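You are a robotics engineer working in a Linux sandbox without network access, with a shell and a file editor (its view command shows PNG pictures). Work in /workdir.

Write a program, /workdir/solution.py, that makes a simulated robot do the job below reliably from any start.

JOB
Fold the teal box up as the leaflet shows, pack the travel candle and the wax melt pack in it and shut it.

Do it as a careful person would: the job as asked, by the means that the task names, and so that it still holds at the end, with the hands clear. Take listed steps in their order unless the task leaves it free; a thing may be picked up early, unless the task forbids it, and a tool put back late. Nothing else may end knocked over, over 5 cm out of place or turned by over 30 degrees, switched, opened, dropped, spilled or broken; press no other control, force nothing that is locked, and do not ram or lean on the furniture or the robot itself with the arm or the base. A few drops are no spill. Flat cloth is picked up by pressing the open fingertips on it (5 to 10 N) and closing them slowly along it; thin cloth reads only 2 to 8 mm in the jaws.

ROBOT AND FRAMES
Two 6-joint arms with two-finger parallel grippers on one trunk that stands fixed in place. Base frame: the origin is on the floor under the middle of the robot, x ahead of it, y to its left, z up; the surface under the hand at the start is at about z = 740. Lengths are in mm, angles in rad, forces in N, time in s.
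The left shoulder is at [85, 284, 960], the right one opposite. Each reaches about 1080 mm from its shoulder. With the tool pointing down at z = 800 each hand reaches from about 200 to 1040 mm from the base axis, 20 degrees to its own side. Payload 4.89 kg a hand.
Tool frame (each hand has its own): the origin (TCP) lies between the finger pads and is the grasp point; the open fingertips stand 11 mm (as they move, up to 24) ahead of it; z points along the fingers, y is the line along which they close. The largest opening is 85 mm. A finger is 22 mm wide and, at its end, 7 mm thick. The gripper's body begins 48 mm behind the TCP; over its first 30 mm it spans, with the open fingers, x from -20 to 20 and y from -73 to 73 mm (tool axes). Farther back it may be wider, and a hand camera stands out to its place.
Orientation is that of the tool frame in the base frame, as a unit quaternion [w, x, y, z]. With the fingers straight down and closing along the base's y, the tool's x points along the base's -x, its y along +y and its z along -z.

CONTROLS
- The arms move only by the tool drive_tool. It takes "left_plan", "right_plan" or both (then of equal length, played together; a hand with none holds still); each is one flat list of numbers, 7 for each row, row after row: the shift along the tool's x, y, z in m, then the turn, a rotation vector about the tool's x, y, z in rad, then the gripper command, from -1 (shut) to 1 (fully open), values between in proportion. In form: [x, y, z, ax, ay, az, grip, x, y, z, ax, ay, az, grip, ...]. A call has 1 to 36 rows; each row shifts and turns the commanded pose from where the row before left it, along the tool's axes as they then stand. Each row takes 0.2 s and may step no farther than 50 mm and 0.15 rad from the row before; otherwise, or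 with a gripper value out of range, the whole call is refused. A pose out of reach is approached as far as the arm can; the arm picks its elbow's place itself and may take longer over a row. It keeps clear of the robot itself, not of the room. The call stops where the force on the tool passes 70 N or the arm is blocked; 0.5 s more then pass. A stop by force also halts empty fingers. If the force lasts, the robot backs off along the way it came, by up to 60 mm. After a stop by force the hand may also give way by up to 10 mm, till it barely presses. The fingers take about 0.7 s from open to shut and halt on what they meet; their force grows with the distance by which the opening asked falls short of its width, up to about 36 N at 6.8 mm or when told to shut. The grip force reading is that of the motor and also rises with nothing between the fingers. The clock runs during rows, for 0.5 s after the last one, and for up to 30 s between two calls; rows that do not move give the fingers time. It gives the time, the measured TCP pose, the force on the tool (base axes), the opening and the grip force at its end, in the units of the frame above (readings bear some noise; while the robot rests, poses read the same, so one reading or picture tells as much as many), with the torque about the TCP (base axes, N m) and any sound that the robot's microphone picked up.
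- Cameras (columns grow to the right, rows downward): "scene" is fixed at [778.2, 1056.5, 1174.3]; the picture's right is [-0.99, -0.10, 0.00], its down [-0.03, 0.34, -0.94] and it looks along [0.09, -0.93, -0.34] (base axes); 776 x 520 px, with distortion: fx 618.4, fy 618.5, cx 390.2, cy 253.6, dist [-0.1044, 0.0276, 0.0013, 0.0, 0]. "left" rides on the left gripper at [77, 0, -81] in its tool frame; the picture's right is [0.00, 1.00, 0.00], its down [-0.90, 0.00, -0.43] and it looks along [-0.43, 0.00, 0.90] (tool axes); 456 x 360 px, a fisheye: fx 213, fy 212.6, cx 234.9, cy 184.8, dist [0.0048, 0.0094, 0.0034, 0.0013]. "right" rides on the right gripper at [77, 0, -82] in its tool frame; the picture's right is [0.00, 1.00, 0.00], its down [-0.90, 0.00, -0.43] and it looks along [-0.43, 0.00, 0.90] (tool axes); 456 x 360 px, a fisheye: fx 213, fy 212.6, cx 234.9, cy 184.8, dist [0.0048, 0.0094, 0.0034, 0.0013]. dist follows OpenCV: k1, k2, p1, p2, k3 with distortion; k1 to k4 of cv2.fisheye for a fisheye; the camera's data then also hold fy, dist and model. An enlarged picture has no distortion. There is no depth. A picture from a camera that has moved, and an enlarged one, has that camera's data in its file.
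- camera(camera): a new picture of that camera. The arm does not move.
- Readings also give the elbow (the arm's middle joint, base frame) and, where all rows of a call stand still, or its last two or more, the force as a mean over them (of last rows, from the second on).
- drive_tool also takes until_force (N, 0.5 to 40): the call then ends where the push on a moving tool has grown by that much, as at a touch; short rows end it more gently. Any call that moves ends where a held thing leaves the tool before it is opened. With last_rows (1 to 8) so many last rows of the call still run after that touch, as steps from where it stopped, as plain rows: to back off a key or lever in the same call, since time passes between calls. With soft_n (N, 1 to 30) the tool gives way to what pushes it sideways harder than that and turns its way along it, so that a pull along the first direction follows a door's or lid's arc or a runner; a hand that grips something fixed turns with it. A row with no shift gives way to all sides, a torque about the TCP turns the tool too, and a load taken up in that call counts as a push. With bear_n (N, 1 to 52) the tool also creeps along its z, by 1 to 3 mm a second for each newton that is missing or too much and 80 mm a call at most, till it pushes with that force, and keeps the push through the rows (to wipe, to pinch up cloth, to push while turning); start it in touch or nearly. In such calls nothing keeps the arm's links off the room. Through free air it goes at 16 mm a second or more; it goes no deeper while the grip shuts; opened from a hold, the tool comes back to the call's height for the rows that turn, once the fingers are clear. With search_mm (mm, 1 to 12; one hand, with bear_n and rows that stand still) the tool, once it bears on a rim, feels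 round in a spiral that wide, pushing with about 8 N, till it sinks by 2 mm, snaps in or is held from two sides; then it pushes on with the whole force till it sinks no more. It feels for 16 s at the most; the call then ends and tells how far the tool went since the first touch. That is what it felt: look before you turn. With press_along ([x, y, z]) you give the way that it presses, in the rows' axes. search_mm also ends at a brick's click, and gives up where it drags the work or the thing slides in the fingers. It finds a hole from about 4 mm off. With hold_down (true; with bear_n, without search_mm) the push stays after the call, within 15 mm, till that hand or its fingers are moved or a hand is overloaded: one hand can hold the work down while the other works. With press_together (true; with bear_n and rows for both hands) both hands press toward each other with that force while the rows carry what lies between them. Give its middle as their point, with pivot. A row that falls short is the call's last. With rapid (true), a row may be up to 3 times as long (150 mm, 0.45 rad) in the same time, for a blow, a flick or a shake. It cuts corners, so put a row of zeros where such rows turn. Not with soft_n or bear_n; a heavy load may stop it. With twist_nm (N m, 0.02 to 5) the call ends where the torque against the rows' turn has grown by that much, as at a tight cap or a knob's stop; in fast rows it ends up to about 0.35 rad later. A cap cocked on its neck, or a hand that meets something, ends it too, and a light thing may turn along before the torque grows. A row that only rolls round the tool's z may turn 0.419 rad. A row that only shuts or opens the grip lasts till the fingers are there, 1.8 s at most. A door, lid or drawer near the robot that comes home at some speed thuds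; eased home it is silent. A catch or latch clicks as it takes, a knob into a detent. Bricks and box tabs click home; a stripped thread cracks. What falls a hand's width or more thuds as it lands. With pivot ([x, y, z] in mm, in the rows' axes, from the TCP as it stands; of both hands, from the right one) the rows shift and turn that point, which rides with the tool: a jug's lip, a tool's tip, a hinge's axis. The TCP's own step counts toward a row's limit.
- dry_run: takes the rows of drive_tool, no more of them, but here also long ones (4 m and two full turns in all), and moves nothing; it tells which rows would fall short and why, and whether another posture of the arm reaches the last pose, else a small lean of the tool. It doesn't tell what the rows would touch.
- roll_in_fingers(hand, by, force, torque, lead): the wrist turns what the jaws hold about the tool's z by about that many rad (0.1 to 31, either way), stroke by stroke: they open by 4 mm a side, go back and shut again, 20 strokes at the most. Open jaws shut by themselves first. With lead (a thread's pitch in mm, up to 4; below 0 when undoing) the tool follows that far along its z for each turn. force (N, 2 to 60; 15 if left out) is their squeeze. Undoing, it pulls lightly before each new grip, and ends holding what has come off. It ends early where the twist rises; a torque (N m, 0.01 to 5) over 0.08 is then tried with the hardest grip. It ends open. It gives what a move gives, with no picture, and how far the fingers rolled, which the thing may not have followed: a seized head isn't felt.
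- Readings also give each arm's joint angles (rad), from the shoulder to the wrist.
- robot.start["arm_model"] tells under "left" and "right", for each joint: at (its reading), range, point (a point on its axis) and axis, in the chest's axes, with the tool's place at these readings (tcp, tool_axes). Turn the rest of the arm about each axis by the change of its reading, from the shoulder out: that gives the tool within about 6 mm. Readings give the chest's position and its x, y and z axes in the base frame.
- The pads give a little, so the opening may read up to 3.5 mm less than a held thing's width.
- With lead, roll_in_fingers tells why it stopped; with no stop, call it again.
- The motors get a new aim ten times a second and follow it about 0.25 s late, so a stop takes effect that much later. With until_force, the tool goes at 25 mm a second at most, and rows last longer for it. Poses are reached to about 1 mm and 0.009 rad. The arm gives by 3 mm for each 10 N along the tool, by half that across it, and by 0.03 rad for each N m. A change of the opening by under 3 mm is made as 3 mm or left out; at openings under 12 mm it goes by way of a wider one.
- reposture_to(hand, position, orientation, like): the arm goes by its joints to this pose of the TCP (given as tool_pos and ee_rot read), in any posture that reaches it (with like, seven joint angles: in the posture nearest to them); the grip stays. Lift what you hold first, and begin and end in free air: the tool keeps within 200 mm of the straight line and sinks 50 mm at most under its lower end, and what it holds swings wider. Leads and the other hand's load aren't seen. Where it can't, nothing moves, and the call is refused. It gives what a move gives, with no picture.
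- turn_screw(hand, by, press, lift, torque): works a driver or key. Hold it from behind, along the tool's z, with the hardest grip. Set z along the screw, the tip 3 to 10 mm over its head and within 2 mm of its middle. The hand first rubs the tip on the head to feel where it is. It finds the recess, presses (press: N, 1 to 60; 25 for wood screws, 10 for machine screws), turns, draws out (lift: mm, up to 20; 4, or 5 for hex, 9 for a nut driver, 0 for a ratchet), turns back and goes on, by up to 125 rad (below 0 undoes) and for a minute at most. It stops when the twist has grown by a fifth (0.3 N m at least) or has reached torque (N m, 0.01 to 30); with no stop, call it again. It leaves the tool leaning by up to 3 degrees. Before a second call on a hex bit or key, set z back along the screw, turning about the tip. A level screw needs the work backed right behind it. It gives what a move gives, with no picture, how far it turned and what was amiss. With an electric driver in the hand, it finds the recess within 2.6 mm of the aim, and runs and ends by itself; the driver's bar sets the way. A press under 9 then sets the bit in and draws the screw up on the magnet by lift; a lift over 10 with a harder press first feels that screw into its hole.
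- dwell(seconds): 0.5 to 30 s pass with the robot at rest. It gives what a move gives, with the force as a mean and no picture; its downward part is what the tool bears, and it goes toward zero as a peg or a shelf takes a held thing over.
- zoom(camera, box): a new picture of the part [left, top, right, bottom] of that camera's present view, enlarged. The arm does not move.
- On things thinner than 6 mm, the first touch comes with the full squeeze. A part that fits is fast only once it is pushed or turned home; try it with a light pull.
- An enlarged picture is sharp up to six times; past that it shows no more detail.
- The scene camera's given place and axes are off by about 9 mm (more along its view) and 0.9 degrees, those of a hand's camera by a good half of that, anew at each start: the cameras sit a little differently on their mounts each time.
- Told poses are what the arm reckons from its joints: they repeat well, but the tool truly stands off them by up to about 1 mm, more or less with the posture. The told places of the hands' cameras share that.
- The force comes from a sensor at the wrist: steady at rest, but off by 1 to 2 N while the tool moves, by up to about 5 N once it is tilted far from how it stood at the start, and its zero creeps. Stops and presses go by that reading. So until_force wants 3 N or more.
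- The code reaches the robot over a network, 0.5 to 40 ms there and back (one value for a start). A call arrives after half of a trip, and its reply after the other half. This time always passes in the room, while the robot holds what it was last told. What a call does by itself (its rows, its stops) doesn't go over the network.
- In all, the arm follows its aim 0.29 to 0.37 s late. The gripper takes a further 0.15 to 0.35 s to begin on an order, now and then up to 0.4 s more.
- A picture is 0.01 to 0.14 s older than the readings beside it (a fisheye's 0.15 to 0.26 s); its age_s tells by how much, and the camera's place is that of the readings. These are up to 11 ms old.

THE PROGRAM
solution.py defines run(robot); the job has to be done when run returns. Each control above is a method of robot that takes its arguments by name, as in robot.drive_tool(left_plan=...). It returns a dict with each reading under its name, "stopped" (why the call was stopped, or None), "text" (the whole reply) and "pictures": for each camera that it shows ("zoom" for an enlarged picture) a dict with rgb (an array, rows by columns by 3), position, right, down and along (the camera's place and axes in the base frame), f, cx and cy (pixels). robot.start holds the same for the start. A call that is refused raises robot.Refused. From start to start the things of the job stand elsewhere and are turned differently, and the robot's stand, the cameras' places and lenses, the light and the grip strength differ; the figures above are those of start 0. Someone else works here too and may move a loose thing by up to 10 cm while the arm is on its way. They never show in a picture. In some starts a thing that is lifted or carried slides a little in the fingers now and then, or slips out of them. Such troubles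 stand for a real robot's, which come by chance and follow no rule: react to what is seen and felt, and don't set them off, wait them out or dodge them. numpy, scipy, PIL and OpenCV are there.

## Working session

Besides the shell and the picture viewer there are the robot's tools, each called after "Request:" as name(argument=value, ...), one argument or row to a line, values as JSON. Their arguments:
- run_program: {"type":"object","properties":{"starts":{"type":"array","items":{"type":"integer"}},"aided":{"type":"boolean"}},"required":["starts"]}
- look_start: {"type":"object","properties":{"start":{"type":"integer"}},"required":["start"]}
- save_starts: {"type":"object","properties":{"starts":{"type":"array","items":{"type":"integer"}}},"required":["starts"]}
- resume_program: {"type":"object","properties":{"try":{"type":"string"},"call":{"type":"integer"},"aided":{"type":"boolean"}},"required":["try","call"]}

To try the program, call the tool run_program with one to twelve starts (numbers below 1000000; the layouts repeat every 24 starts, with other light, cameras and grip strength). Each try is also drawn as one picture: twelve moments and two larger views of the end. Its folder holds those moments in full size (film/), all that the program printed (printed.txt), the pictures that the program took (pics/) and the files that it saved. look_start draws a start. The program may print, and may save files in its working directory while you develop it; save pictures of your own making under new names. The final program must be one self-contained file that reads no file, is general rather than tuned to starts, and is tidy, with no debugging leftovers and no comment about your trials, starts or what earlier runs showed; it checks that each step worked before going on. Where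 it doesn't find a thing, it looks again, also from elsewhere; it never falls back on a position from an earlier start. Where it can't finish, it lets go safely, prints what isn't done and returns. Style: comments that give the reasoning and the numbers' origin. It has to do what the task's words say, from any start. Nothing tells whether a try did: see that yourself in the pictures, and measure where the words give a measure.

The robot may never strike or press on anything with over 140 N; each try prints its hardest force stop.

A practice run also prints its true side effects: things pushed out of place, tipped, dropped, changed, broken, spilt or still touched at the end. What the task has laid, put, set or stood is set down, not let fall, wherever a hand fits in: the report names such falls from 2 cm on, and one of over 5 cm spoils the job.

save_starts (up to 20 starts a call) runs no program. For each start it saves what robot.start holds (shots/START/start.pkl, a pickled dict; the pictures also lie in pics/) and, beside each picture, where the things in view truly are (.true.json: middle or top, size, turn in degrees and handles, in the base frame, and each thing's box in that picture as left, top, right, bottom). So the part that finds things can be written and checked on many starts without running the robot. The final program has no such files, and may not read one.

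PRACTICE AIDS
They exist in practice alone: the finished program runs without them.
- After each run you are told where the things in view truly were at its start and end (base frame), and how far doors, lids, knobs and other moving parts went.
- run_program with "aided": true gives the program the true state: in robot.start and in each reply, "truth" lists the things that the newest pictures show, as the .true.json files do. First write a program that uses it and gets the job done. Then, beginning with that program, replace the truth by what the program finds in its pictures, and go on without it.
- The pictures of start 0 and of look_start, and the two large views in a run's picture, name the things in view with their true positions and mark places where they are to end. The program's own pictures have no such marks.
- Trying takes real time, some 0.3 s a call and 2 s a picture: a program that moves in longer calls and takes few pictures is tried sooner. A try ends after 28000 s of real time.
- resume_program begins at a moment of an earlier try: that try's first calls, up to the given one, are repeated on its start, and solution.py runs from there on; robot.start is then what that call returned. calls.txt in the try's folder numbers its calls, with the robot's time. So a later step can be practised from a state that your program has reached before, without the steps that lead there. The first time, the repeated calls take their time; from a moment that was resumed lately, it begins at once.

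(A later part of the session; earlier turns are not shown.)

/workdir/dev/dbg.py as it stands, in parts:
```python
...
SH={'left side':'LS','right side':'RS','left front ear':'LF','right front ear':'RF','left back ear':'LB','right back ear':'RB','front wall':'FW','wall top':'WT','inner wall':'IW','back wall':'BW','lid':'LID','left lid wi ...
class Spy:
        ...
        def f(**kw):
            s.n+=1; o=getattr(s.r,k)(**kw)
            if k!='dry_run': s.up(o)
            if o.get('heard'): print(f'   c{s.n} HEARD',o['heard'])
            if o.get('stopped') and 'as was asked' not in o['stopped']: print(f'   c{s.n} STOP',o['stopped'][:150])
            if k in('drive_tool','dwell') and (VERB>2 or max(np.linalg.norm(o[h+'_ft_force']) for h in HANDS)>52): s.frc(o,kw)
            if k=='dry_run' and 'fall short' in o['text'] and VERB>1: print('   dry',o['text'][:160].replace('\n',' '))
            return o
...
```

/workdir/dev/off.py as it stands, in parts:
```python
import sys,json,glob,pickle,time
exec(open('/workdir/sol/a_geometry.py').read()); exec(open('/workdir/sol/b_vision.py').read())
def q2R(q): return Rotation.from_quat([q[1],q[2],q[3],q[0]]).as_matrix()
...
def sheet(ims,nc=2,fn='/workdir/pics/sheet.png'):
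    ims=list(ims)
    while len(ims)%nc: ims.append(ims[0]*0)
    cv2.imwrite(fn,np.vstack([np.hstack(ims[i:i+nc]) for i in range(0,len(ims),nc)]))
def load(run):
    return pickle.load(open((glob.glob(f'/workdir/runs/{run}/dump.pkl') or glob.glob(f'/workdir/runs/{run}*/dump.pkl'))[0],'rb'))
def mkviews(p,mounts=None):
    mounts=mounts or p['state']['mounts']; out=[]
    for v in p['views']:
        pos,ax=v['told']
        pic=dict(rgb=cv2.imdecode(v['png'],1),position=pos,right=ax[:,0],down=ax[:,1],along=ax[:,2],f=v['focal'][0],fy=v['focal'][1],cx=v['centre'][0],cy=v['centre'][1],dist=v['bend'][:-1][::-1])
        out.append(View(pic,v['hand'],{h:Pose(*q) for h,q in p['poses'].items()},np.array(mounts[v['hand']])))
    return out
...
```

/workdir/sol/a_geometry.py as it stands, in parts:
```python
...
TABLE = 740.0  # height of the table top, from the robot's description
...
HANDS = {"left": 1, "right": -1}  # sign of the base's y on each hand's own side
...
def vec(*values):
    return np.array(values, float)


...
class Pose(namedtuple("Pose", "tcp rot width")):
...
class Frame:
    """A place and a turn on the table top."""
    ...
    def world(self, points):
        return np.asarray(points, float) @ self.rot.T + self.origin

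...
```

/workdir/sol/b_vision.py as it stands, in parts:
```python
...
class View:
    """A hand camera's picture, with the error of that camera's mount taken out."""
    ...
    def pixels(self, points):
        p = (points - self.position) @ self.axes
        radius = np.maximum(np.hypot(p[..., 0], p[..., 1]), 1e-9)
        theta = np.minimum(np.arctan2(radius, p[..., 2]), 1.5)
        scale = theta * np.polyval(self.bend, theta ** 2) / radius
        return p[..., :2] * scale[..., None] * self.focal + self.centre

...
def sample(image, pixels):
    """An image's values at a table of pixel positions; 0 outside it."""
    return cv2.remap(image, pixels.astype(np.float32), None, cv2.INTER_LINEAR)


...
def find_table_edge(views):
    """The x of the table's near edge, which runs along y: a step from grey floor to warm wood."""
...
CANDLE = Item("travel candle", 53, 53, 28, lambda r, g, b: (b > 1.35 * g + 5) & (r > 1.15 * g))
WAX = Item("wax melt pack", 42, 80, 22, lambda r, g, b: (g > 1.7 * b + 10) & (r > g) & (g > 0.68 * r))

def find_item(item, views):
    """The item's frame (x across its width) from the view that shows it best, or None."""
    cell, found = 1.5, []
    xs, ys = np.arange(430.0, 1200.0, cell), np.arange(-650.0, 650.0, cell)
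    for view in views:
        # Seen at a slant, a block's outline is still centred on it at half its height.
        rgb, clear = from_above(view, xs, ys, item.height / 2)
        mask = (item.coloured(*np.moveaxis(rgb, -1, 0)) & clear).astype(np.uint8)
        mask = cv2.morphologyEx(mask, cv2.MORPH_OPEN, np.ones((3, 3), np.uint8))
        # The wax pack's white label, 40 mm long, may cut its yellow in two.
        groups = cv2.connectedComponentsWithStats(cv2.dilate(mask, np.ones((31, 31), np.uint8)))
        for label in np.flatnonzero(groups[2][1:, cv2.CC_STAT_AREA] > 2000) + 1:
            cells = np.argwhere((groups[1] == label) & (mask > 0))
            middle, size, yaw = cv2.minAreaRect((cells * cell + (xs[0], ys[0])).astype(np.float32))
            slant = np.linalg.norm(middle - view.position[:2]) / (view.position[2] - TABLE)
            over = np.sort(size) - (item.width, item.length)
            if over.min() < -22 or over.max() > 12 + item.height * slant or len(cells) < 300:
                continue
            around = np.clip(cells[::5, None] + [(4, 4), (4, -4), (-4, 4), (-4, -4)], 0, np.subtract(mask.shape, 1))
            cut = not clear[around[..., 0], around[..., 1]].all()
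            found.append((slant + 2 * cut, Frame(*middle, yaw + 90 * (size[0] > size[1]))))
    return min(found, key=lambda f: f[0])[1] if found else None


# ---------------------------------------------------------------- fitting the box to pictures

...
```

View /workdir/runs/050_start67/film.png

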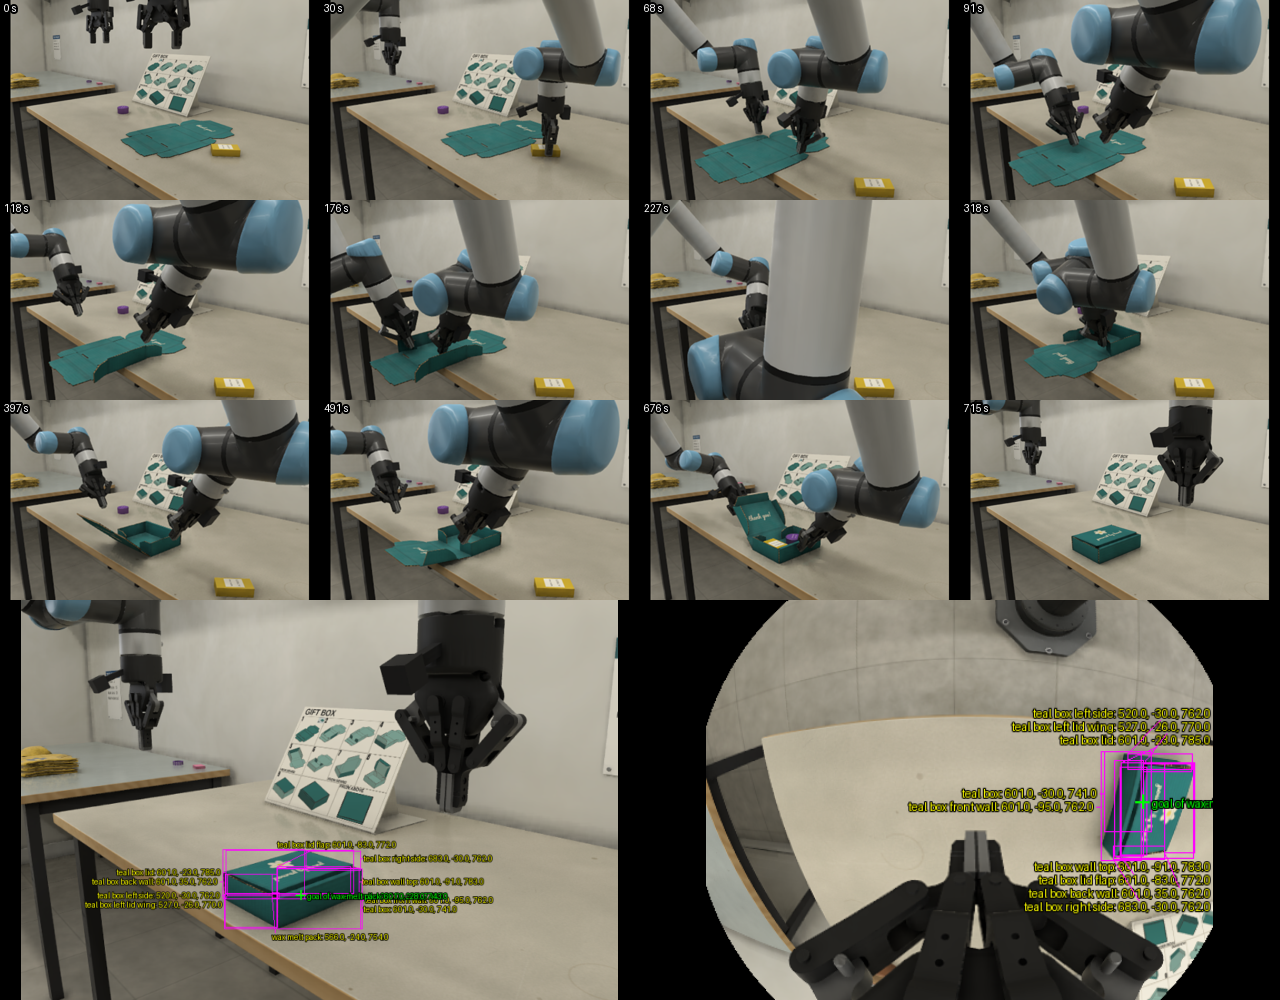

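```bash
cd /workdir && ls pics | head -40; ls runs | head -8; ls runs/001*/pics runs/002*/pics 2>/dev/null | head -40; grep -h "left the tool" runs/046_start19/printed.txt runs/049_start42/printed.txt | cut -c1-250; grep -n -B3 -A3 "left the tool" runs/049_start42/printed.txt | cut -c1-160
```

```text
a.png
all_scene.png
blank.png
leaf.png
mosaic.png
sheet.png
003_start12
004_start12
005_start9
006_start4
007_start4
008_start4
009_start4
010_start4
   c322 STOP stopped in row 7 (left hand): the held thing left the tool; the commanded pose is now the measured one
   c22 STOP stopped in row 5 (left hand): the held thing left the tool; the commanded pose is now the measured one
4-   c10 items tra[936.0, 166.0] err[4.0, -2.0] z14 wax[969.0, 29.0] err[2.0, -2.0],-0 z11
5-## 1 put the goods aside c10 t14 real60
6-   c20 picked travel candle left w52.6 F17.7 lean15
7:   c22 STOP stopped in row 5 (left hand): the held thing left the tool; the commanded pose is now the measured one
8-The travel candle slipped out of the fingers
9-   c28 items tra[936.0, 164.0] err[4.0, -3.0] z14 wax[969.0, 29.0] err[2.0, -2.0],-0 z11
10-   c36 picked travel candle left w51.8 F17.6 lean15
```

View /workdir/pics/leaf.png

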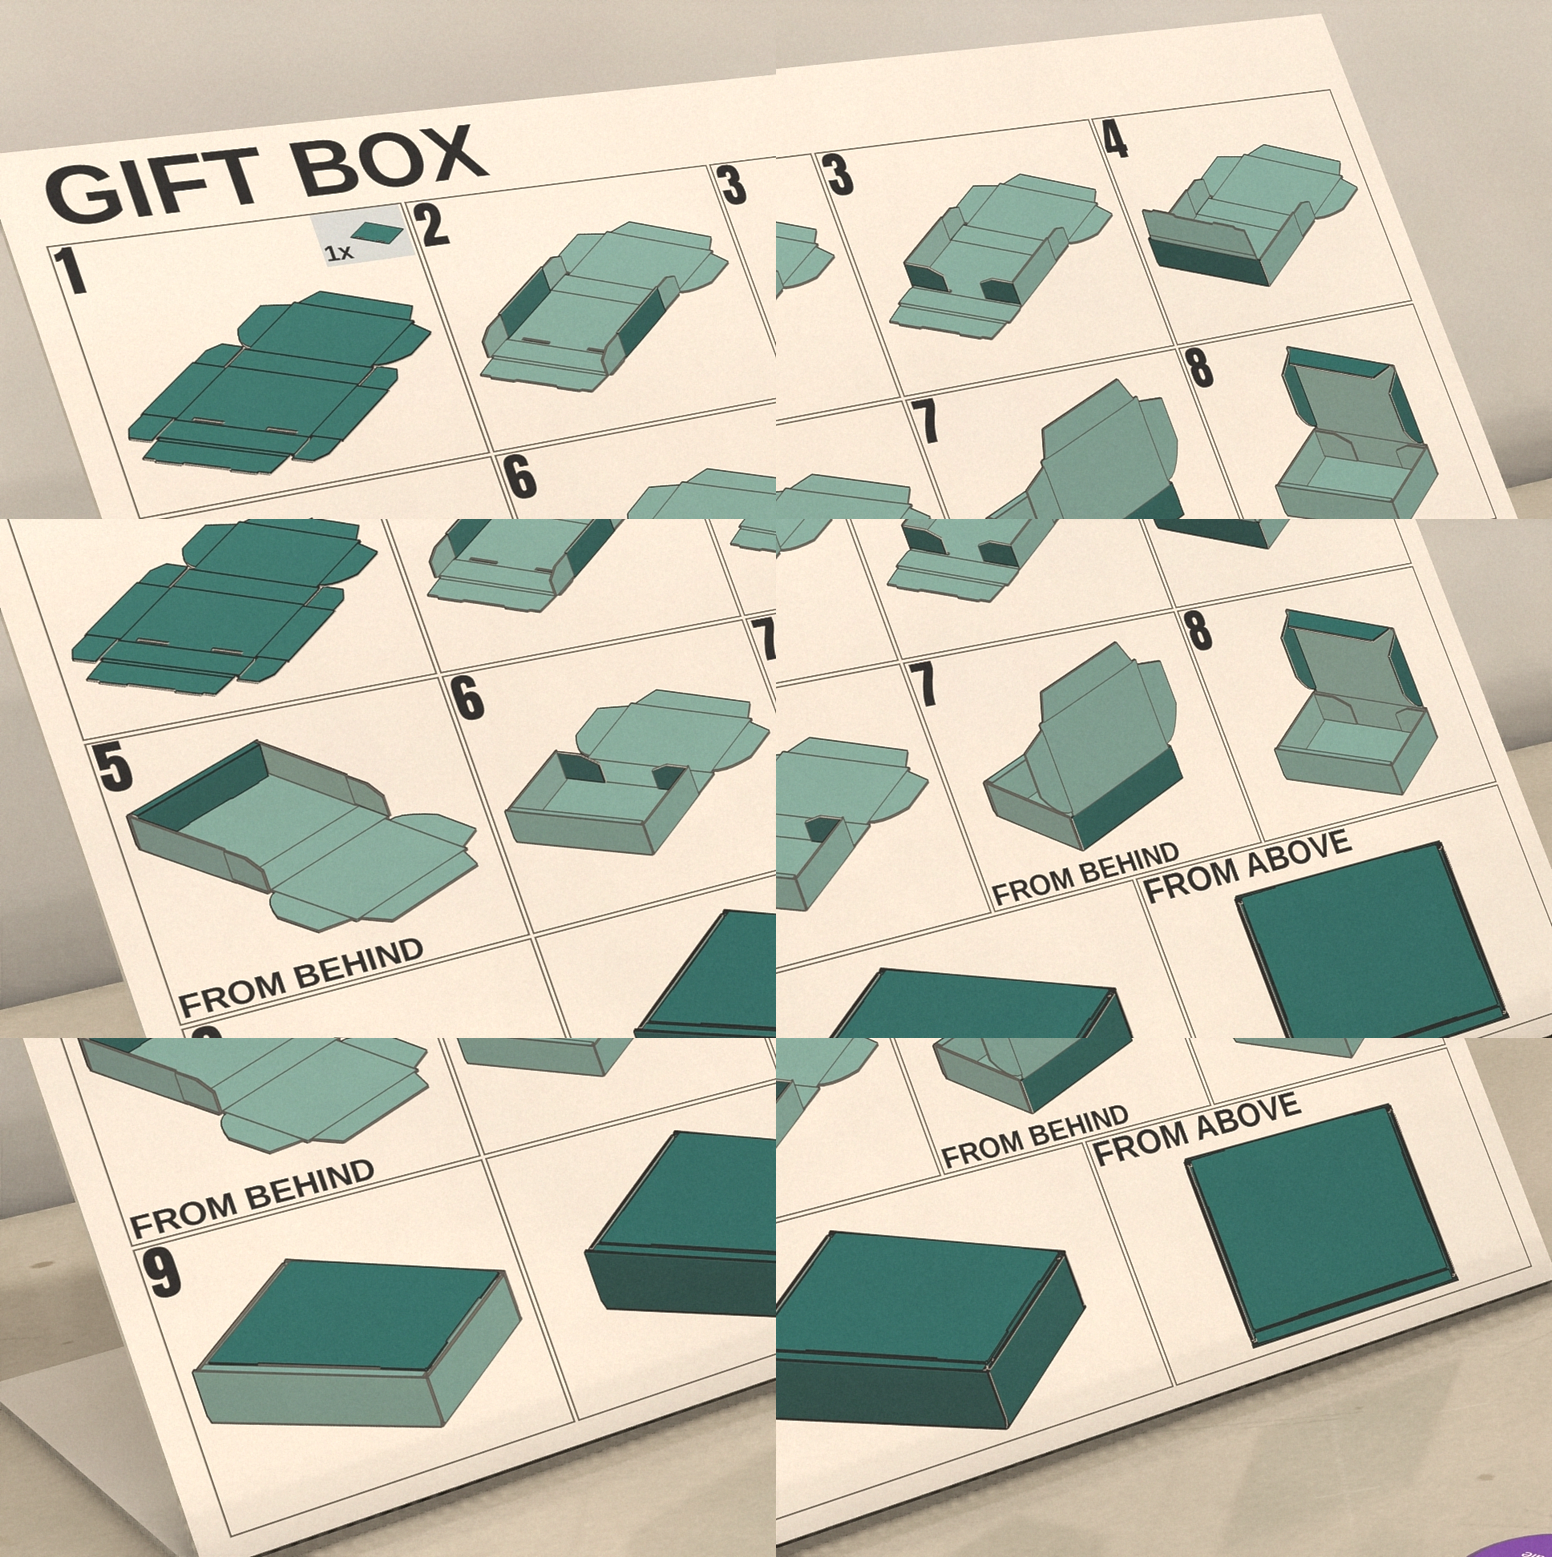

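```bash
cd /workdir && sed -n 1,16p runs/049_start42/printed.txt | cut -c1-170; sed -n 18,30p runs/049_start42/calls.txt | cut -c1-200; grep -n -B4 -A4 "left the tool" runs/046_start19/printed.txt | cut -c1-200
```

```text
## 0 find the box and the goods c0 t0 real0
c10 t14 survey edge 579.0 (134,-1,-154) err(-0.1,0.6,0.2)
   mounts {'left': [3.1, 4.7, -1.2, -0.2, 0.5, -0.1], 'right': [3.1, -1.1, -1.2, -0.7, -0.1, -0.2]}
   c10 items tra[936.0, 166.0] err[4.0, -2.0] z14 wax[969.0, 29.0] err[2.0, -2.0],-0 z11
## 1 put the goods aside c10 t14 real60
   c20 picked travel candle left w52.6 F17.7 lean15
   c22 STOP stopped in row 5 (left hand): the held thing left the tool; the commanded pose is now the measured one
The travel candle slipped out of the fingers
   c28 items tra[936.0, 164.0] err[4.0, -3.0] z14 wax[969.0, 29.0] err[2.0, -2.0],-0 z11
   c36 picked travel candle left w51.8 F17.6 lean15
   c44 items tra[689.0, 340.0] err[5.0, -2.0] z14 wax[969.0, 29.0] err[2.0, -2.0],-0 z11
   c58 picked wax melt pack left w41.0 F14.2 lean28
   c66 items tra[689.0, 340.0] err[5.0, -2.0] z14 wax[768.0, 462.0] err[3.0, -1.0],-0 z11
## 2 raise the sides c66 t89 real383
c70 t93 loc (135,-0,-154) sup0.86/431 err(-0.6,0.3,0.1)
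c80 t113 loc (16,22,-102) sup0.90/471 err(0.3,-0.3,-0.4)
18 24.2 s drive_tool
19 26.9 s drive_tool
20 29.5 s drive_tool
21 29.6 s dry_run
22 31.0 s drive_tool
23 33.5 s dwell
24 35.6 s drive_tool
25 37.2 s drive_tool
26 37.2 s camera
27 37.4 s dry_run
28 40.5 s drive_tool
29 40.5 s dry_run
30 40.5 s dry_run
26-   c298 items tra[632.0, 39.0] err[-2.0, 6.0] z17 wax[634.0, -34.0] err[6.0, -2.0],0 z14
27-## 10 shut the lid c298 t594 real170
28-c302 t596 loc (159,3,-271) sup0.93/417 err(1.7,-2.5,0.3) LB88[84] RB88[84] BW45 LID1 LW93[90] RW94[90] FL43[41]
29-c312 t617 loc (120,-28,-360) sup0.90/376 err(1.1,1.9,-0.1) LB88[84] RB88[85] BW44[47] LID0[-3] LW93 RW94 FL43[40]
30:   c322 STOP stopped in row 7 (left hand): the held thing left the tool; the commanded pose is now the measured one
31-c328 t663 loc (120,-27,-360) sup0.93/387 err(1.4,0.4,-0.4) LB89[84] BW85 LID79 LW92[102] FL87[43]
32-   c328 TROUBLE at shut:1234
33-c328 t663 trouble (120,-27,-360) err(1.4,0.4,-0.4) LB89[84] BW85 LID79 LW92[102] FL87[43]
34-Could not shut the lid: the lid did not stay shut
```

Request:
save_starts(
  starts=[1000,1001,1002,1003,1004,1005,1006,1007,1008,1009,1010,1011,1012,1013,1014,1015,1016,1017,1018,1019],
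)

```text
shots/1000: start.pkl, pics/000_scene.true.json, pics/000_right.true.json, pics/000_left.true.json
shots/1001: start.pkl, pics/000_scene.true.json, pics/000_right.true.json, pics/000_left.true.json
shots/1002: start.pkl, pics/000_scene.true.json, pics/000_right.true.json, pics/000_left.true.json
shots/1003: start.pkl, pics/000_scene.true.json, pics/000_right.true.json, pics/000_left.true.json
shots/1004: start.pkl, pics/000_scene.true.json, pics/000_right.true.json, pics/000_left.true.json
shots/1005: start.pkl, pics/000_scene.true.json, pics/000_right.true.json, pics/000_left.true.json
shots/1006: start.pkl, pics/000_scene.true.json, pics/000_right.true.json, pics/000_left.true.json
shots/1007: start.pkl, pics/000_scene.true.json, pics/000_right.true.json, pics/000_left.true.json
shots/1008: start.pkl, pics/000_scene.true.json, pics/000_right.true.json, pics/000_left.true.json
shots/1009: start.pkl, pics/000_scene.true.json, pics/000_right.true.json, pics/000_left.true.json
shots/1010: start.pkl, pics/000_scene.true.json, pics/000_right.true.json, pics/000_left.true.json
shots/1011: start.pkl, pics/000_scene.true.json, pics/000_right.true.json, pics/000_left.true.json
shots/1012: start.pkl, pics/000_scene.true.json, pics/000_right.true.json, pics/000_left.true.json
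shots/1013: start.pkl, pics/000_scene.true.json, pics/000_right.true.json, pics/000_left.true.json
shots/1014: start.pkl, pics/000_scene.true.json, pics/000_right.true.json, pics/000_left.true.json
shots/1015: start.pkl, pics/000_scene.true.json, pics/000_right.true.json, pics/000_left.true.json
shots/1016: start.pkl, pics/000_scene.true.json, pics/000_right.true.json, pics/000_left.true.json
shots/1017: start.pkl, pics/000_scene.true.json, pics/000_right.true.json, pics/000_left.true.json
shots/1018: start.pkl, pics/000_scene.true.json, pics/000_right.true.json, pics/000_left.true.json
shots/1019: start.pkl, pics/000_scene.true.json, pics/000_right.true.json, pics/000_left.true.json
```

```bash
cd /workdir; ls shots | tr '\n' ' '; ls shots/0 shots/0/pics; head -c 700 shots/0/pics/000_left.true.json
```

```text
0 1 10 1000 1001 1002 1003 1004 1005 1006 1007 1008 1009 1010 1011 1012 1013 1014 1015 1016 1017 1018 1019 11 12 13 14 15 16 17 18 19 2 20 21 22 23 3 4 5 6 7 8 9 shots/0:
pics
start.pkl

shots/0/pics:
000_left.json
000_left.png
000_left.true.json
000_right.json
000_right.png
000_right.true.json
000_scene.json
000_scene.png
000_scene.true.json
{"time_s": 0.0, "things": [{"name": "teal box", "centre": [783.0, 195.0, 741.0], "size": [163.0, 128.0, 3.0], "yaw": 68.0, "tilt": 0, "foot_top_z": [740.0, 743.0], "box": [129, 205, 204, 263]}, {"name": "travel candle", "centre": [912.0, 409.0, 754.0], "size": [53.0, 53.0, 28.0], "yaw": 38.0, "tilt": 0, "foot_top_z": [740.0, 768.0], "box": [240, 266, 260, 286]}, {"name": "teal box inside", "top": [781.0, 196.0, 743.0], "size": [136.0, 91.0], "yaw": 68.0}, {"name": "wax melt pack", "centre": [905.0, -80.0, 751.0], "size": [42.0, 80.0, 22.0], "yaw": -58.0, "tilt": 0, "foot_top_z": [740.0, 762.0], "box": [76, 248, 105, 276]},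 {"name": "teal box left side", "centre": [745.0, 101.0, 741.0], "move
```

Request:
save_starts(
  starts=[1020,1021,1022,1023,1024,1025,1026,1027,1028,1029,1030,1031,1032,1033,1034,1035,1036,1037,1038,1039],
)

```text
shots/1020: start.pkl, pics/000_scene.true.json, pics/000_right.true.json, pics/000_left.true.json
shots/1021: start.pkl, pics/000_scene.true.json, pics/000_right.true.json, pics/000_left.true.json
shots/1022: start.pkl, pics/000_scene.true.json, pics/000_right.true.json, pics/000_left.true.json
shots/1023: start.pkl, pics/000_scene.true.json, pics/000_right.true.json, pics/000_left.true.json
shots/1024: start.pkl, pics/000_scene.true.json, pics/000_right.true.json, pics/000_left.true.json
shots/1025: start.pkl, pics/000_scene.true.json, pics/000_right.true.json, pics/000_left.true.json
shots/1026: start.pkl, pics/000_scene.true.json, pics/000_right.true.json, pics/000_left.true.json
shots/1027: start.pkl, pics/000_scene.true.json, pics/000_right.true.json, pics/000_left.true.json
shots/1028: start.pkl, pics/000_scene.true.json, pics/000_right.true.json, pics/000_left.true.json
shots/1029: start.pkl, pics/000_scene.true.json, pics/000_right.true.json, pics/000_left.true.json
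shots/1030: start.pkl, pics/000_scene.true.json, pics/000_right.true.json, pics/000_left.true.json
shots/1031: start.pkl, pics/000_scene.true.json, pics/000_right.true.json, pics/000_left.true.json
shots/1032: start.pkl, pics/000_scene.true.json, pics/000_right.true.json, pics/000_left.true.json
shots/1033: start.pkl, pics/000_scene.true.json, pics/000_right.true.json, pics/000_left.true.json
shots/1034: start.pkl, pics/000_scene.true.json, pics/000_right.true.json, pics/000_left.true.json
shots/1035: start.pkl, pics/000_scene.true.json, pics/000_right.true.json, pics/000_left.true.json
shots/1036: start.pkl, pics/000_scene.true.json, pics/000_right.true.json, pics/000_left.true.json
shots/1037: start.pkl, pics/000_scene.true.json, pics/000_right.true.json, pics/000_left.true.json
shots/1038: start.pkl, pics/000_scene.true.json, pics/000_right.true.json, pics/000_left.true.json
shots/1039: start.pkl, pics/000_scene.true.json, pics/000_right.true.json, pics/000_left.true.json
```

```bash
cd /workdir && cat > dev/colours.py <<'EOF'
exec(open('/workdir/dev/off.py').read())
import os
rows=[]
for s in sorted(map(int,os.listdir('shots'))):
    S=pickle.load(open(f'shots/{s}/start.pkl','rb')); T={}
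    for c in('scene','left','right'): T.update({t['name']:t for t in json.load(open(f'shots/{s}/pics/000_{c}.true.json'))['things']})
    poses={h:Pose(vec(*S[h+'_tool_pos']),q2R(S[h+'_ee_rot']),85.) for h in HANDS}
    vs=[View(S['pictures'][h],h,poses,np.zeros(6)) for h in HANDS]; b=T['teal box']; F=Frame(*b['centre'][:2],b['yaw']); o=f'{s}'
    for v in vs:
        P=v.pixels(F.world(np.array([(x,y,3) for x in range(-70,71,10) for y in range(-40,100,10)],float))); ok=sample(v.clear,P[None])[0]>.99
        R,G,B=np.moveaxis(v.rgb,-1,0); ratio=v.excess/(G+R+8)
        t=np.median(sample(ratio,P[None])[0][ok]) if ok.any() else np.nan
        P=v.pixels(np.array([(x,y,TABLE) for x in range(650,900,20) for y in range(-500,500,20)],float)); ok=sample(v.clear,P[None])[0]>.99
        tab=np.median(sample(v.rgb,P[None])[0][ok],0); fl=v.pixels(np.array([(x,y,TABLE) for x in range(380,460,10) for y in range(-500,500,20)],float)); ok2=sample(v.clear,fl[None])[0]>.99
        flo=np.median(sample(v.rgb,fl[None])[0][ok2],0) if ok2.any() else tab*np.nan
        m=[]
        for it in(CANDLE,WAX):
            t_=T.get(it.name)
            if not t_: m+=[np.nan]*2; continue
            G_=Frame(*t_['centre'][:2],t_['yaw']); pts=[(15*np.cos(a),15*np.sin(a),28) for a in np.arange(0,6.3,.4)] if it is CANDLE else [(x,y,22) for x in(-10,0,10) for y in(-31,31)]
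            P=v.pixels(G_.world(np.array(pts))); ok=sample(v.clear,P[None])[0]>.99
            if ok.sum()<4: m+=[np.nan]*2; continue
            r,g,b_=np.median(sample(v.rgb,P[None])[0][ok],0); m+=[(b_-5)/g,r/g] if it is CANDLE else [(g-10)/max(b_,1),g/r]
        rows.append((s,t,(tab[1]-tab[0])/(tab[1]+tab[0]+8),(flo[1]-flo[0])/(flo[1]+flo[0]+8),tab.min(),tab.max(),flo.min(),*m))
    o+=' edge %.0f'%find_table_edge(vs)
A=np.array(rows)
for i,n in enumerate('teal(>.27) table(<.07) floor(<.07) tabmin(>70) tabmax floormin(>70) cand_b/g(>1.35) cand_r/g(>1.15) wax_g/b(>1.7) wax_g/r(.68..1)'.split()):
    c=A[:,i+1]; k=np.argsort(c)[:np.isfinite(c).sum()]; print(n,np.round(c[k[[0,1,2,len(k)//2,-3,-2,-1]]],2),A[k[[0,1,-2,-1]],0].astype(int))
EOF
python3 dev/colours.py
```

```text
teal(>.27) [0.29 0.3  0.3  0.33 0.35 0.36 0.36] [1004    3 1009 1033]
table(<.07) [-0.04 -0.04 -0.04 -0.02  0.01  0.29  0.29] [   3   20 1004 1028]
floor(<.07) [-0.04 -0.04 -0.04 -0.01  0.02  0.02  0.02] [   3   20 1025    5]
tabmin(>70) [ 53.12  68.41 121.43 156.72 191.39 197.97 200.97] [1004 1028   17 1036]
tabmax [100.   128.27 132.5  184.78 223.99 229.31 239.13] [1004 1028   17 1036]
floormin(>70) [ 73.25  82.84  92.62 137.84 167.13 169.44 177.29] [1004 1000   17 1036]
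cand_b/g(>1.35) [0.87 0.97 0.97 1.79 2.   2.01 2.04] [1029   10   19 1030]
cand_r/g(>1.15) [1.07 1.07 1.12 1.52 1.62 1.64 1.65] [  10 1029 1012    6]
wax_g/b(>1.7) [1.07 1.11 1.19 2.97 4.9  5.04 5.72] [1019   19   16   15]
wax_g/r(.68..1) [0.82 0.82 0.82 0.87 0.96 0.96 0.96] [1016   15 1036 1019]
```

```bash
cd /workdir && cat >> dev/colours.py <<'EOF'
bad=[(int(r[0]),'LR'[i%2]) for i,r in enumerate(A) if r[7]<1.55 or r[8]<1.3 or r[9]<2.1]
print(bad,[np.round(r[7:],2).tolist() for r in A if r[7]<1.55 or r[8]<1.3 or r[9]<2.1])
ims=[cv2.imread(f"shots/{s}/pics/000_{'left' if h=='L' else 'right'}.png") for s,h in (bad+[(1004,'L'),(1004,'R'),(1036,'L'),(1036,'R')])[-12:]]
sheet(ims,4)
EOF
python3 dev/colours.py | tail -1
```

```text
[(2, 'R'), (5, 'R'), (10, 'R'), (11, 'R'), (19, 'L'), (20, 'R'), (1001, 'L'), (1003, 'R'), (1007, 'L'), (1011, 'R'), (1012, 'R'), (1013, 'L'), (1016, 'L'), (1018, 'L'), (1019, 'R'), (1022, 'R'), (1023, 'R'), (1024, 'L'), (1025, 'L'), (1029, 'R'), (1032, 'L'), (1036, 'R'), (1037, 'L'), (1037, 'R')] [[1.49, 1.43, 3.23, 0.83], [1.6, 1.44, 1.7, 0.91], [0.97, 1.07, nan, nan], [0.97, 1.12, 2.97, 0.84], [2.01, 1.61, 1.11, 0.92], [nan, nan, 2.03, 0.86], [1.45, 1.47, nan, nan], [1.14, 1.14, 1.47, 0.91], [1.86, 1.6, 1.94, 0.85], [1.46, 1.37, nan, nan], [1.33, 1.17, 3.04, 0.85], [1.94, 1.52, 1.35, 0.93], [nan, nan, 1.63, 0.91], [1.51, 1.36, nan, nan], [1.42, 1.27, 1.07, 0.96], [nan, nan, 1.98, 0.87], [1.43, 1.32, 2.67, 0.88], [1.51, 1.48, 1.88, 0.87], [1.56, 1.37, 1.25, 0.96], [0.87, 1.07, 1.19, 0.93], [1.51, 1.33, nan, nan], [1.51, 1.4, 2.8, 0.96], [1.8, 1.58, 1.56, 0.89], [1.59, 1.41, 1.5, 0.92]]
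```

View /workdir/pics/sheet.png

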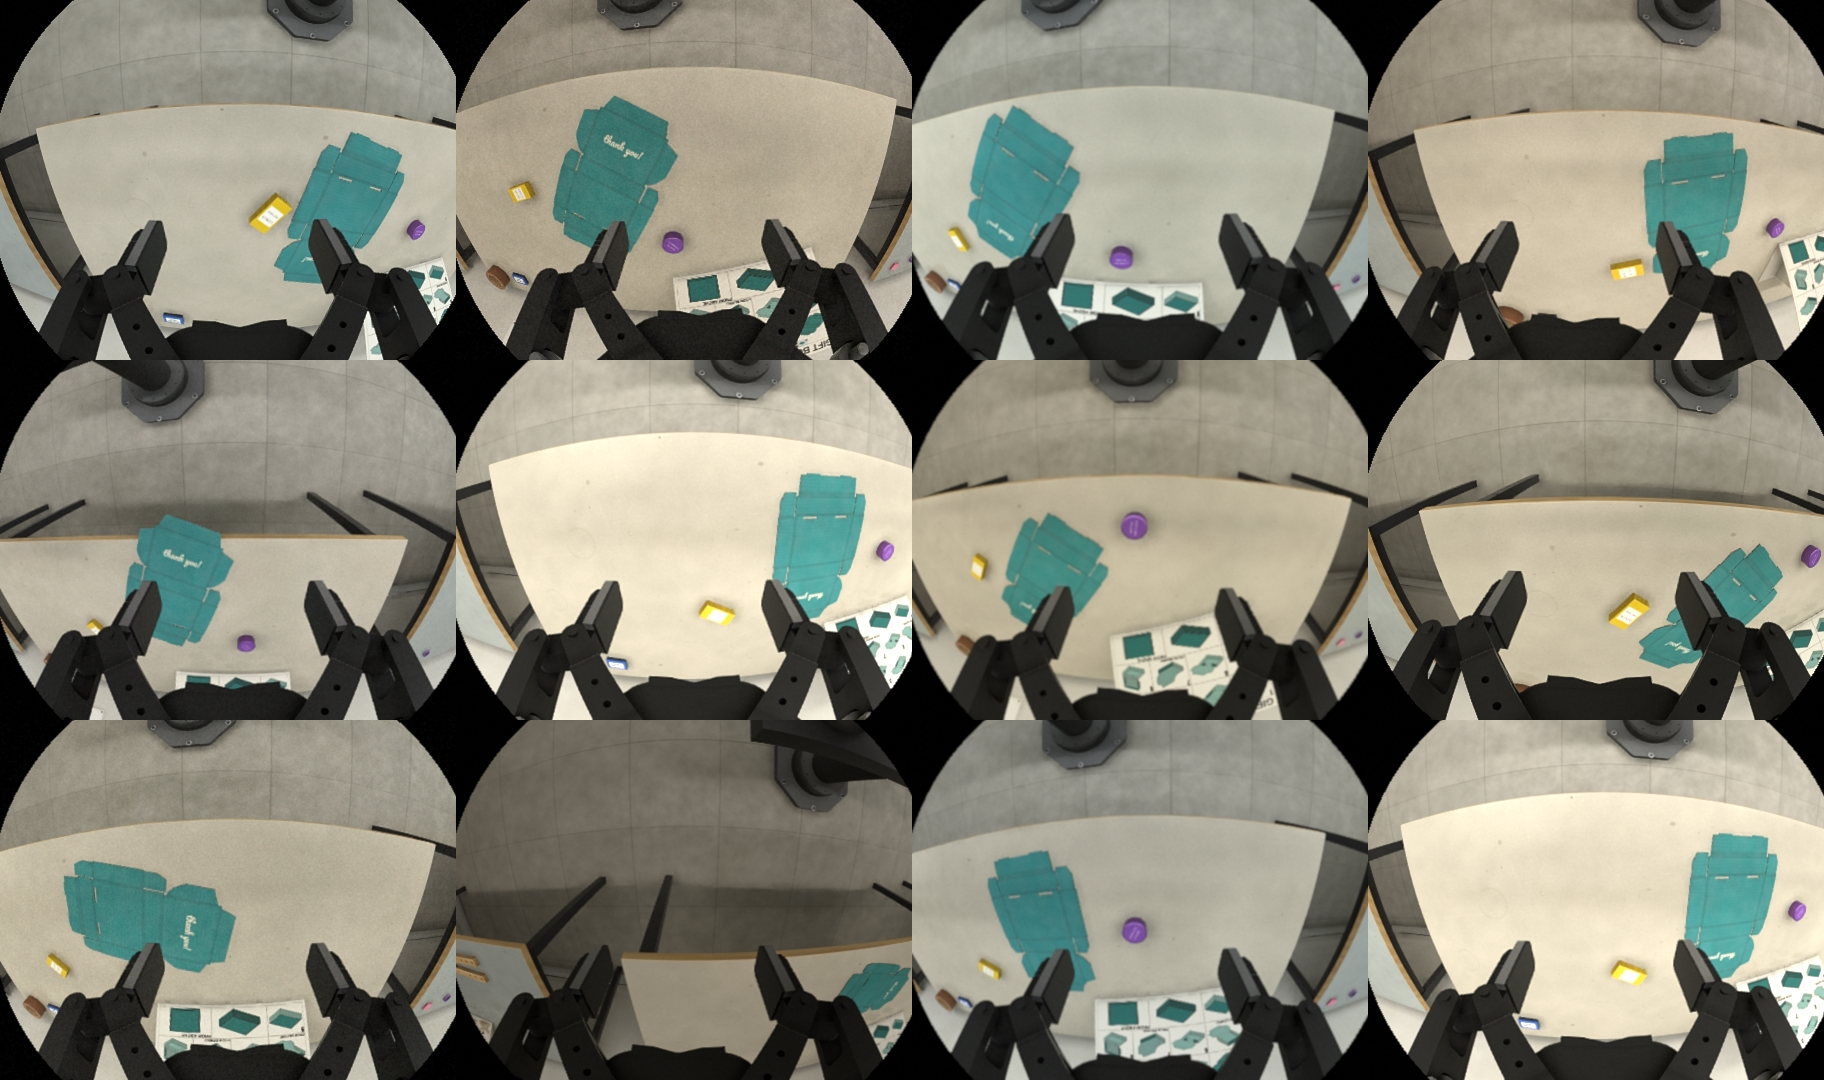

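```bash
cd /workdir && cat > /tmp/t.py <<'EOF'
exec(open('/workdir/dev/off.py').read())
import os
R=[]
for s in sorted(map(int,os.listdir('shots')),key=lambda s:(s%24,s)):
    S=pickle.load(open(f'shots/{s}/start.pkl','rb')); T={}
    for c in('scene','left','right'): T.update({t['name']:t for t in json.load(open(f'shots/{s}/pics/000_{c}.true.json'))['things']})
    b=T['teal box']; R.append((s,*S['left_tool_pos'],*S['right_tool_pos']))
    if s%24 in(0,1,17,20,13): print(s,s%24,np.round(S['left_tool_pos']),np.round(S['right_tool_pos']),S['left_ee_rot'],S['right_ee_rot'],b['centre'][:2],b['yaw'],[T[n]['centre'][:2] for n in('travel candle','wax melt pack') if n in T])
R=np.array(R); print(R.min(0),R.max(0))
for k in (1,3,4,6): print(k,[(int(r[0]),int(r[k])) for r in R[np.argsort(R[:,k])[:5]]])
EOF
python3 /tmp/t.py
```

```text
0 0 [ 539.  370. 1045.] [643. -71. 982.] [0.0, 0.0, 1.0, 0.0] [0.0, 0.0, 1.0, 0.0] [783.0, 195.0] 68.0 [[912.0, 409.0], [905.0, -80.0]]
1008 0 [ 481.  386. 1009.] [ 542. -144. 1022.] [0.0, 0.0, 1.0, 0.0] [0.0, 0.0, 1.0, 0.0] [783.0, 195.0] 68.0 [[912.0, 409.0], [905.0, -80.0]]
1032 0 [ 471.  372. 1068.] [ 555.  -81. 1044.] [0.0, 0.0, 1.0, 0.0] [0.0, -0.001, 1.0, 0.001] [783.0, 195.0] 68.0 [[912.0, 409.0], [905.0, -80.0]]
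1 1 [724. 357. 992.] [ 524. -201. 1039.] [0.0, 0.0, 1.0, 0.0] [0.0, 0.001, 1.0, 0.0] [758.0, 51.0] 20.0 [[919.0, 281.0], [1036.0, 7.0]]
1009 1 [ 670.  301. 1047.] [ 708. -196.  979.] [0.001, 0.001, 1.0, 0.001] [0.0, 0.0, 1.0, 0.0] [758.0, 51.0] 20.0 [[919.0, 281.0], [1036.0, 7.0]]
1033 1 [ 678.  329. 1050.] [ 600. -130.  991.] [0.001, 0.001, 1.0, 0.0] [0.0, 0.0, 1.0, 0.0] [758.0, 51.0] 20.0 [[919.0, 281.0], [1036.0, 7.0]]
13 13 [ 708.  325. 1027.] [ 692. -259.  976.] [0.0, 0.0, 1.0, 0.0] [0.0, 0.0, 1.0, 0.0] [777.0, 95.0] 22.0 [[1005.0, 93.0], [1002.0, -79.0]]
1021 13 [ 611.  389. 1011.] [ 559. -239. 1002.] [-0.001, 0.0, 1.0, 0.0] [0.0, 0.0, 1.0, 0.0] [777.0, 95.0] 22.0 [[1005.0, 93.0], [1002.0, -79.0]]
17 17 [603. 353. 988.] [ 430. -554. 1058.] [0.0, 0.001, 1.0, 0.0] [0.0, 0.0, 1.0, 0.0] [759.0, 154.0] -127.0 [[942.0, 380.0], [945.0, -148.0]]
1001 17 [615. 357. 973.] [ 548. -117. 1065.] [0.001, 0.0, 1.0, 0.0] [0.001, 0.0, 1.0, 0.001] [759.0, 154.0] -127.0 [[942.0, 380.0], [945.0, -148.0]]
1025 17 [ 658.  440. 1021.] [ 418. -558. 1089.] [0.0, 0.0, 1.0, 0.0] [0.0, 0.0, 1.0, 0.0] [759.0, 154.0] -127.0 [[942.0, 380.0], [945.0, -148.0]]
20 20 [ 546.  126. 1071.] [ 564. -300. 1034.] [0.0, 0.0, 1.0, 0.0] [0.0, 0.0, 1.0, 0.0] [776.0, -45.0] -12.0 [[940.0, -46.0], [950.0, -335.0]]
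1004 20 [ 640.  213. 1032.] [ 365. -653. 1002.] [0.001, 0.0, 1.0, 0.0] [-0.001, -0.001, 1.0, 0.0] [776.0, -45.0] -12.0 [[940.0, -46.0], [950.0, -335.0]]
1028 20 [617. 233. 979.] [ 361. -654. 1048.] [-0.001, 0.0, 1.0, 0.0] [0.0, 0.0, 1.0, 0.0] [776.0, -45.0] -12.0 [[940.0, -46.0], [950.0, -335.0]]
[   0.   380.1   44.   973.3  360.6 -653.5  974.8] [1039.   724.4  623.9 1082.4  712.   -71.4 1088.8]
1 [(16, 380), (1023, 424), (1032, 471), (1008, 480), (23, 533)]
3 [(1001, 973), (10, 976), (22, 976), (1003, 978), (1028, 979)]
4 [(1028, 360), (1004, 365), (1025, 417), (17, 429), (1013, 491)]
6 [(1026, 974), (13, 975), (3, 978), (1009, 978), (1015, 979)]
```

```bash
cd /workdir && cat > /tmp/t.py <<'EOF'
exec(open('/workdir/dev/off.py').read())
src=open('sol/b_vision.py').read(); f=src[src.index('def find_item'):src.index('# ---------------------------------------------------------------- fitting')]
exec(f.replace('item.height / 2','item.height * SH'))
R={}
for run in sorted(glob.glob('runs/050_*'))[int(sys.argv[1])::2]:
    D=load(run[5:]+'/'); P=D['pics']; M=P[3]['state']['mounts']
    groups=[('survey',sum((mkviews(p,M) for p in P[:3]),[]),P[2])]
    for p in P:
        if len(p['views'])==1 and (p['n']<D['states'][2][0] or D['states'][10][0]<p['n']<=D['states'][11][0]): groups.append(('near',mkviews(p),p))
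    for kind,vs,p in groups:
        for it in(CANDLE,WAX):
            t=p['truth'].get(it.name)
            if not t: continue
            c=vec(*t['centre']); k=kind
            if kind=='near':
                if np.linalg.norm(p['poses'][vs[0].hand][0][:2]-c[:2])>30: continue
                if c[2]-740>it.height/2+1.5: k='inbox'
            for SH in(.5,.75,1.):
                F=find_item(it,vs)
                if F is None: R.setdefault((it.name,k,SH),[]).append((np.nan,np.nan)); continue
                e=(F.origin-c)[:2]; u=(c-vs[0].position)[:2]; u/=np.linalg.norm(u)
                R.setdefault((it.name,k,SH),[]).append((e@u if kind=='near' else np.linalg.norm(e),np.linalg.norm(e)))
for k in sorted(R): a=np.array(R[k]); print(k,len(a),'nan',np.isnan(a[:,0]).sum(),'bias %.1f sd %.1f max %.1f'%(np.nanmean(a[:,0]),np.nanstd(a[:,0]),np.nanmax(a[:,1])))
EOF
export OMP_NUM_THREADS=1; (python3 /tmp/t.py 0 > /tmp/o1 &  python3 /tmp/t.py 1 > /tmp/o2; wait); paste /tmp/o1 <(cut -d')' -f2 /tmp/o2)
```

```text
('travel candle', 'inbox', 0.5) 6 nan 0 bias 6.4 sd 0.9 max 8.0	 6 nan 0 bias 6.0 sd 0.7 max 7.0
('travel candle', 'inbox', 0.75) 6 nan 0 bias 3.7 sd 1.0 max 5.3	 6 nan 0 bias 3.6 sd 0.7 max 4.8
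('travel candle', 'inbox', 1.0) 6 nan 0 bias 1.2 sd 0.9 max 2.8	 6 nan 0 bias 0.8 sd 0.7 max 1.8
('travel candle', 'near', 0.5) 17 nan 0 bias 3.6 sd 1.6 max 8.1	 16 nan 0 bias 3.8 sd 0.9 max 5.4
('travel candle', 'near', 0.75) 17 nan 0 bias 0.9 sd 2.4 max 6.1	 16 nan 0 bias 1.1 sd 1.0 max 3.6
('travel candle', 'near', 1.0) 17 nan 0 bias -2.0 sd 3.0 max 10.0	 16 nan 0 bias -1.5 sd 1.2 max 5.8
('travel candle', 'survey', 0.5) 6 nan 0 bias 3.4 sd 1.2 max 5.1	 6 nan 0 bias 3.5 sd 1.0 max 5.1
('travel candle', 'survey', 0.75) 6 nan 0 bias 2.1 sd 1.0 max 3.2	 6 nan 0 bias 2.1 sd 0.9 max 3.2
('travel candle', 'survey', 1.0) 6 nan 0 bias 3.9 sd 2.4 max 8.1	 6 nan 0 bias 2.9 sd 1.8 max 5.3
('wax melt pack', 'inbox', 0.5) 6 nan 0 bias 4.7 sd 0.4 max 5.7	 6 nan 0 bias 4.7 sd 0.7 max 5.8
('wax melt pack', 'inbox', 0.75) 6 nan 0 bias 2.8 sd 0.4 max 3.6	 6 nan 0 bias 2.8 sd 0.6 max 4.0
('wax melt pack', 'inbox', 1.0) 6 nan 0 bias 1.1 sd 0.4 max 2.3	 6 nan 0 bias 0.9 sd 0.8 max 2.4
('wax melt pack', 'near', 0.5) 16 nan 0 bias 3.6 sd 1.0 max 5.3	 19 nan 0 bias 2.6 sd 1.0 max 4.4
('wax melt pack', 'near', 0.75) 16 nan 0 bias 1.0 sd 1.6 max 3.3	 19 nan 0 bias 0.2 sd 1.5 max 3.4
('wax melt pack', 'near', 1.0) 16 nan 0 bias -1.6 sd 2.6 max 7.9	 19 nan 0 bias -2.1 sd 2.1 max 6.4
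('wax melt pack', 'survey', 0.5) 6 nan 0 bias 2.0 sd 1.0 max 3.5	 6 nan 0 bias 2.8 sd 1.0 max 4.4
('wax melt pack', 'survey', 0.75) 6 nan 0 bias 1.8 sd 1.1 max 3.7	 6 nan 0 bias 1.7 sd 0.5 max 2.5
('wax melt pack', 'survey', 1.0) 6 nan 0 bias 4.0 sd 2.7 max 7.9	 6 nan 0 bias 3.4 sd 1.9 max 5.9
```

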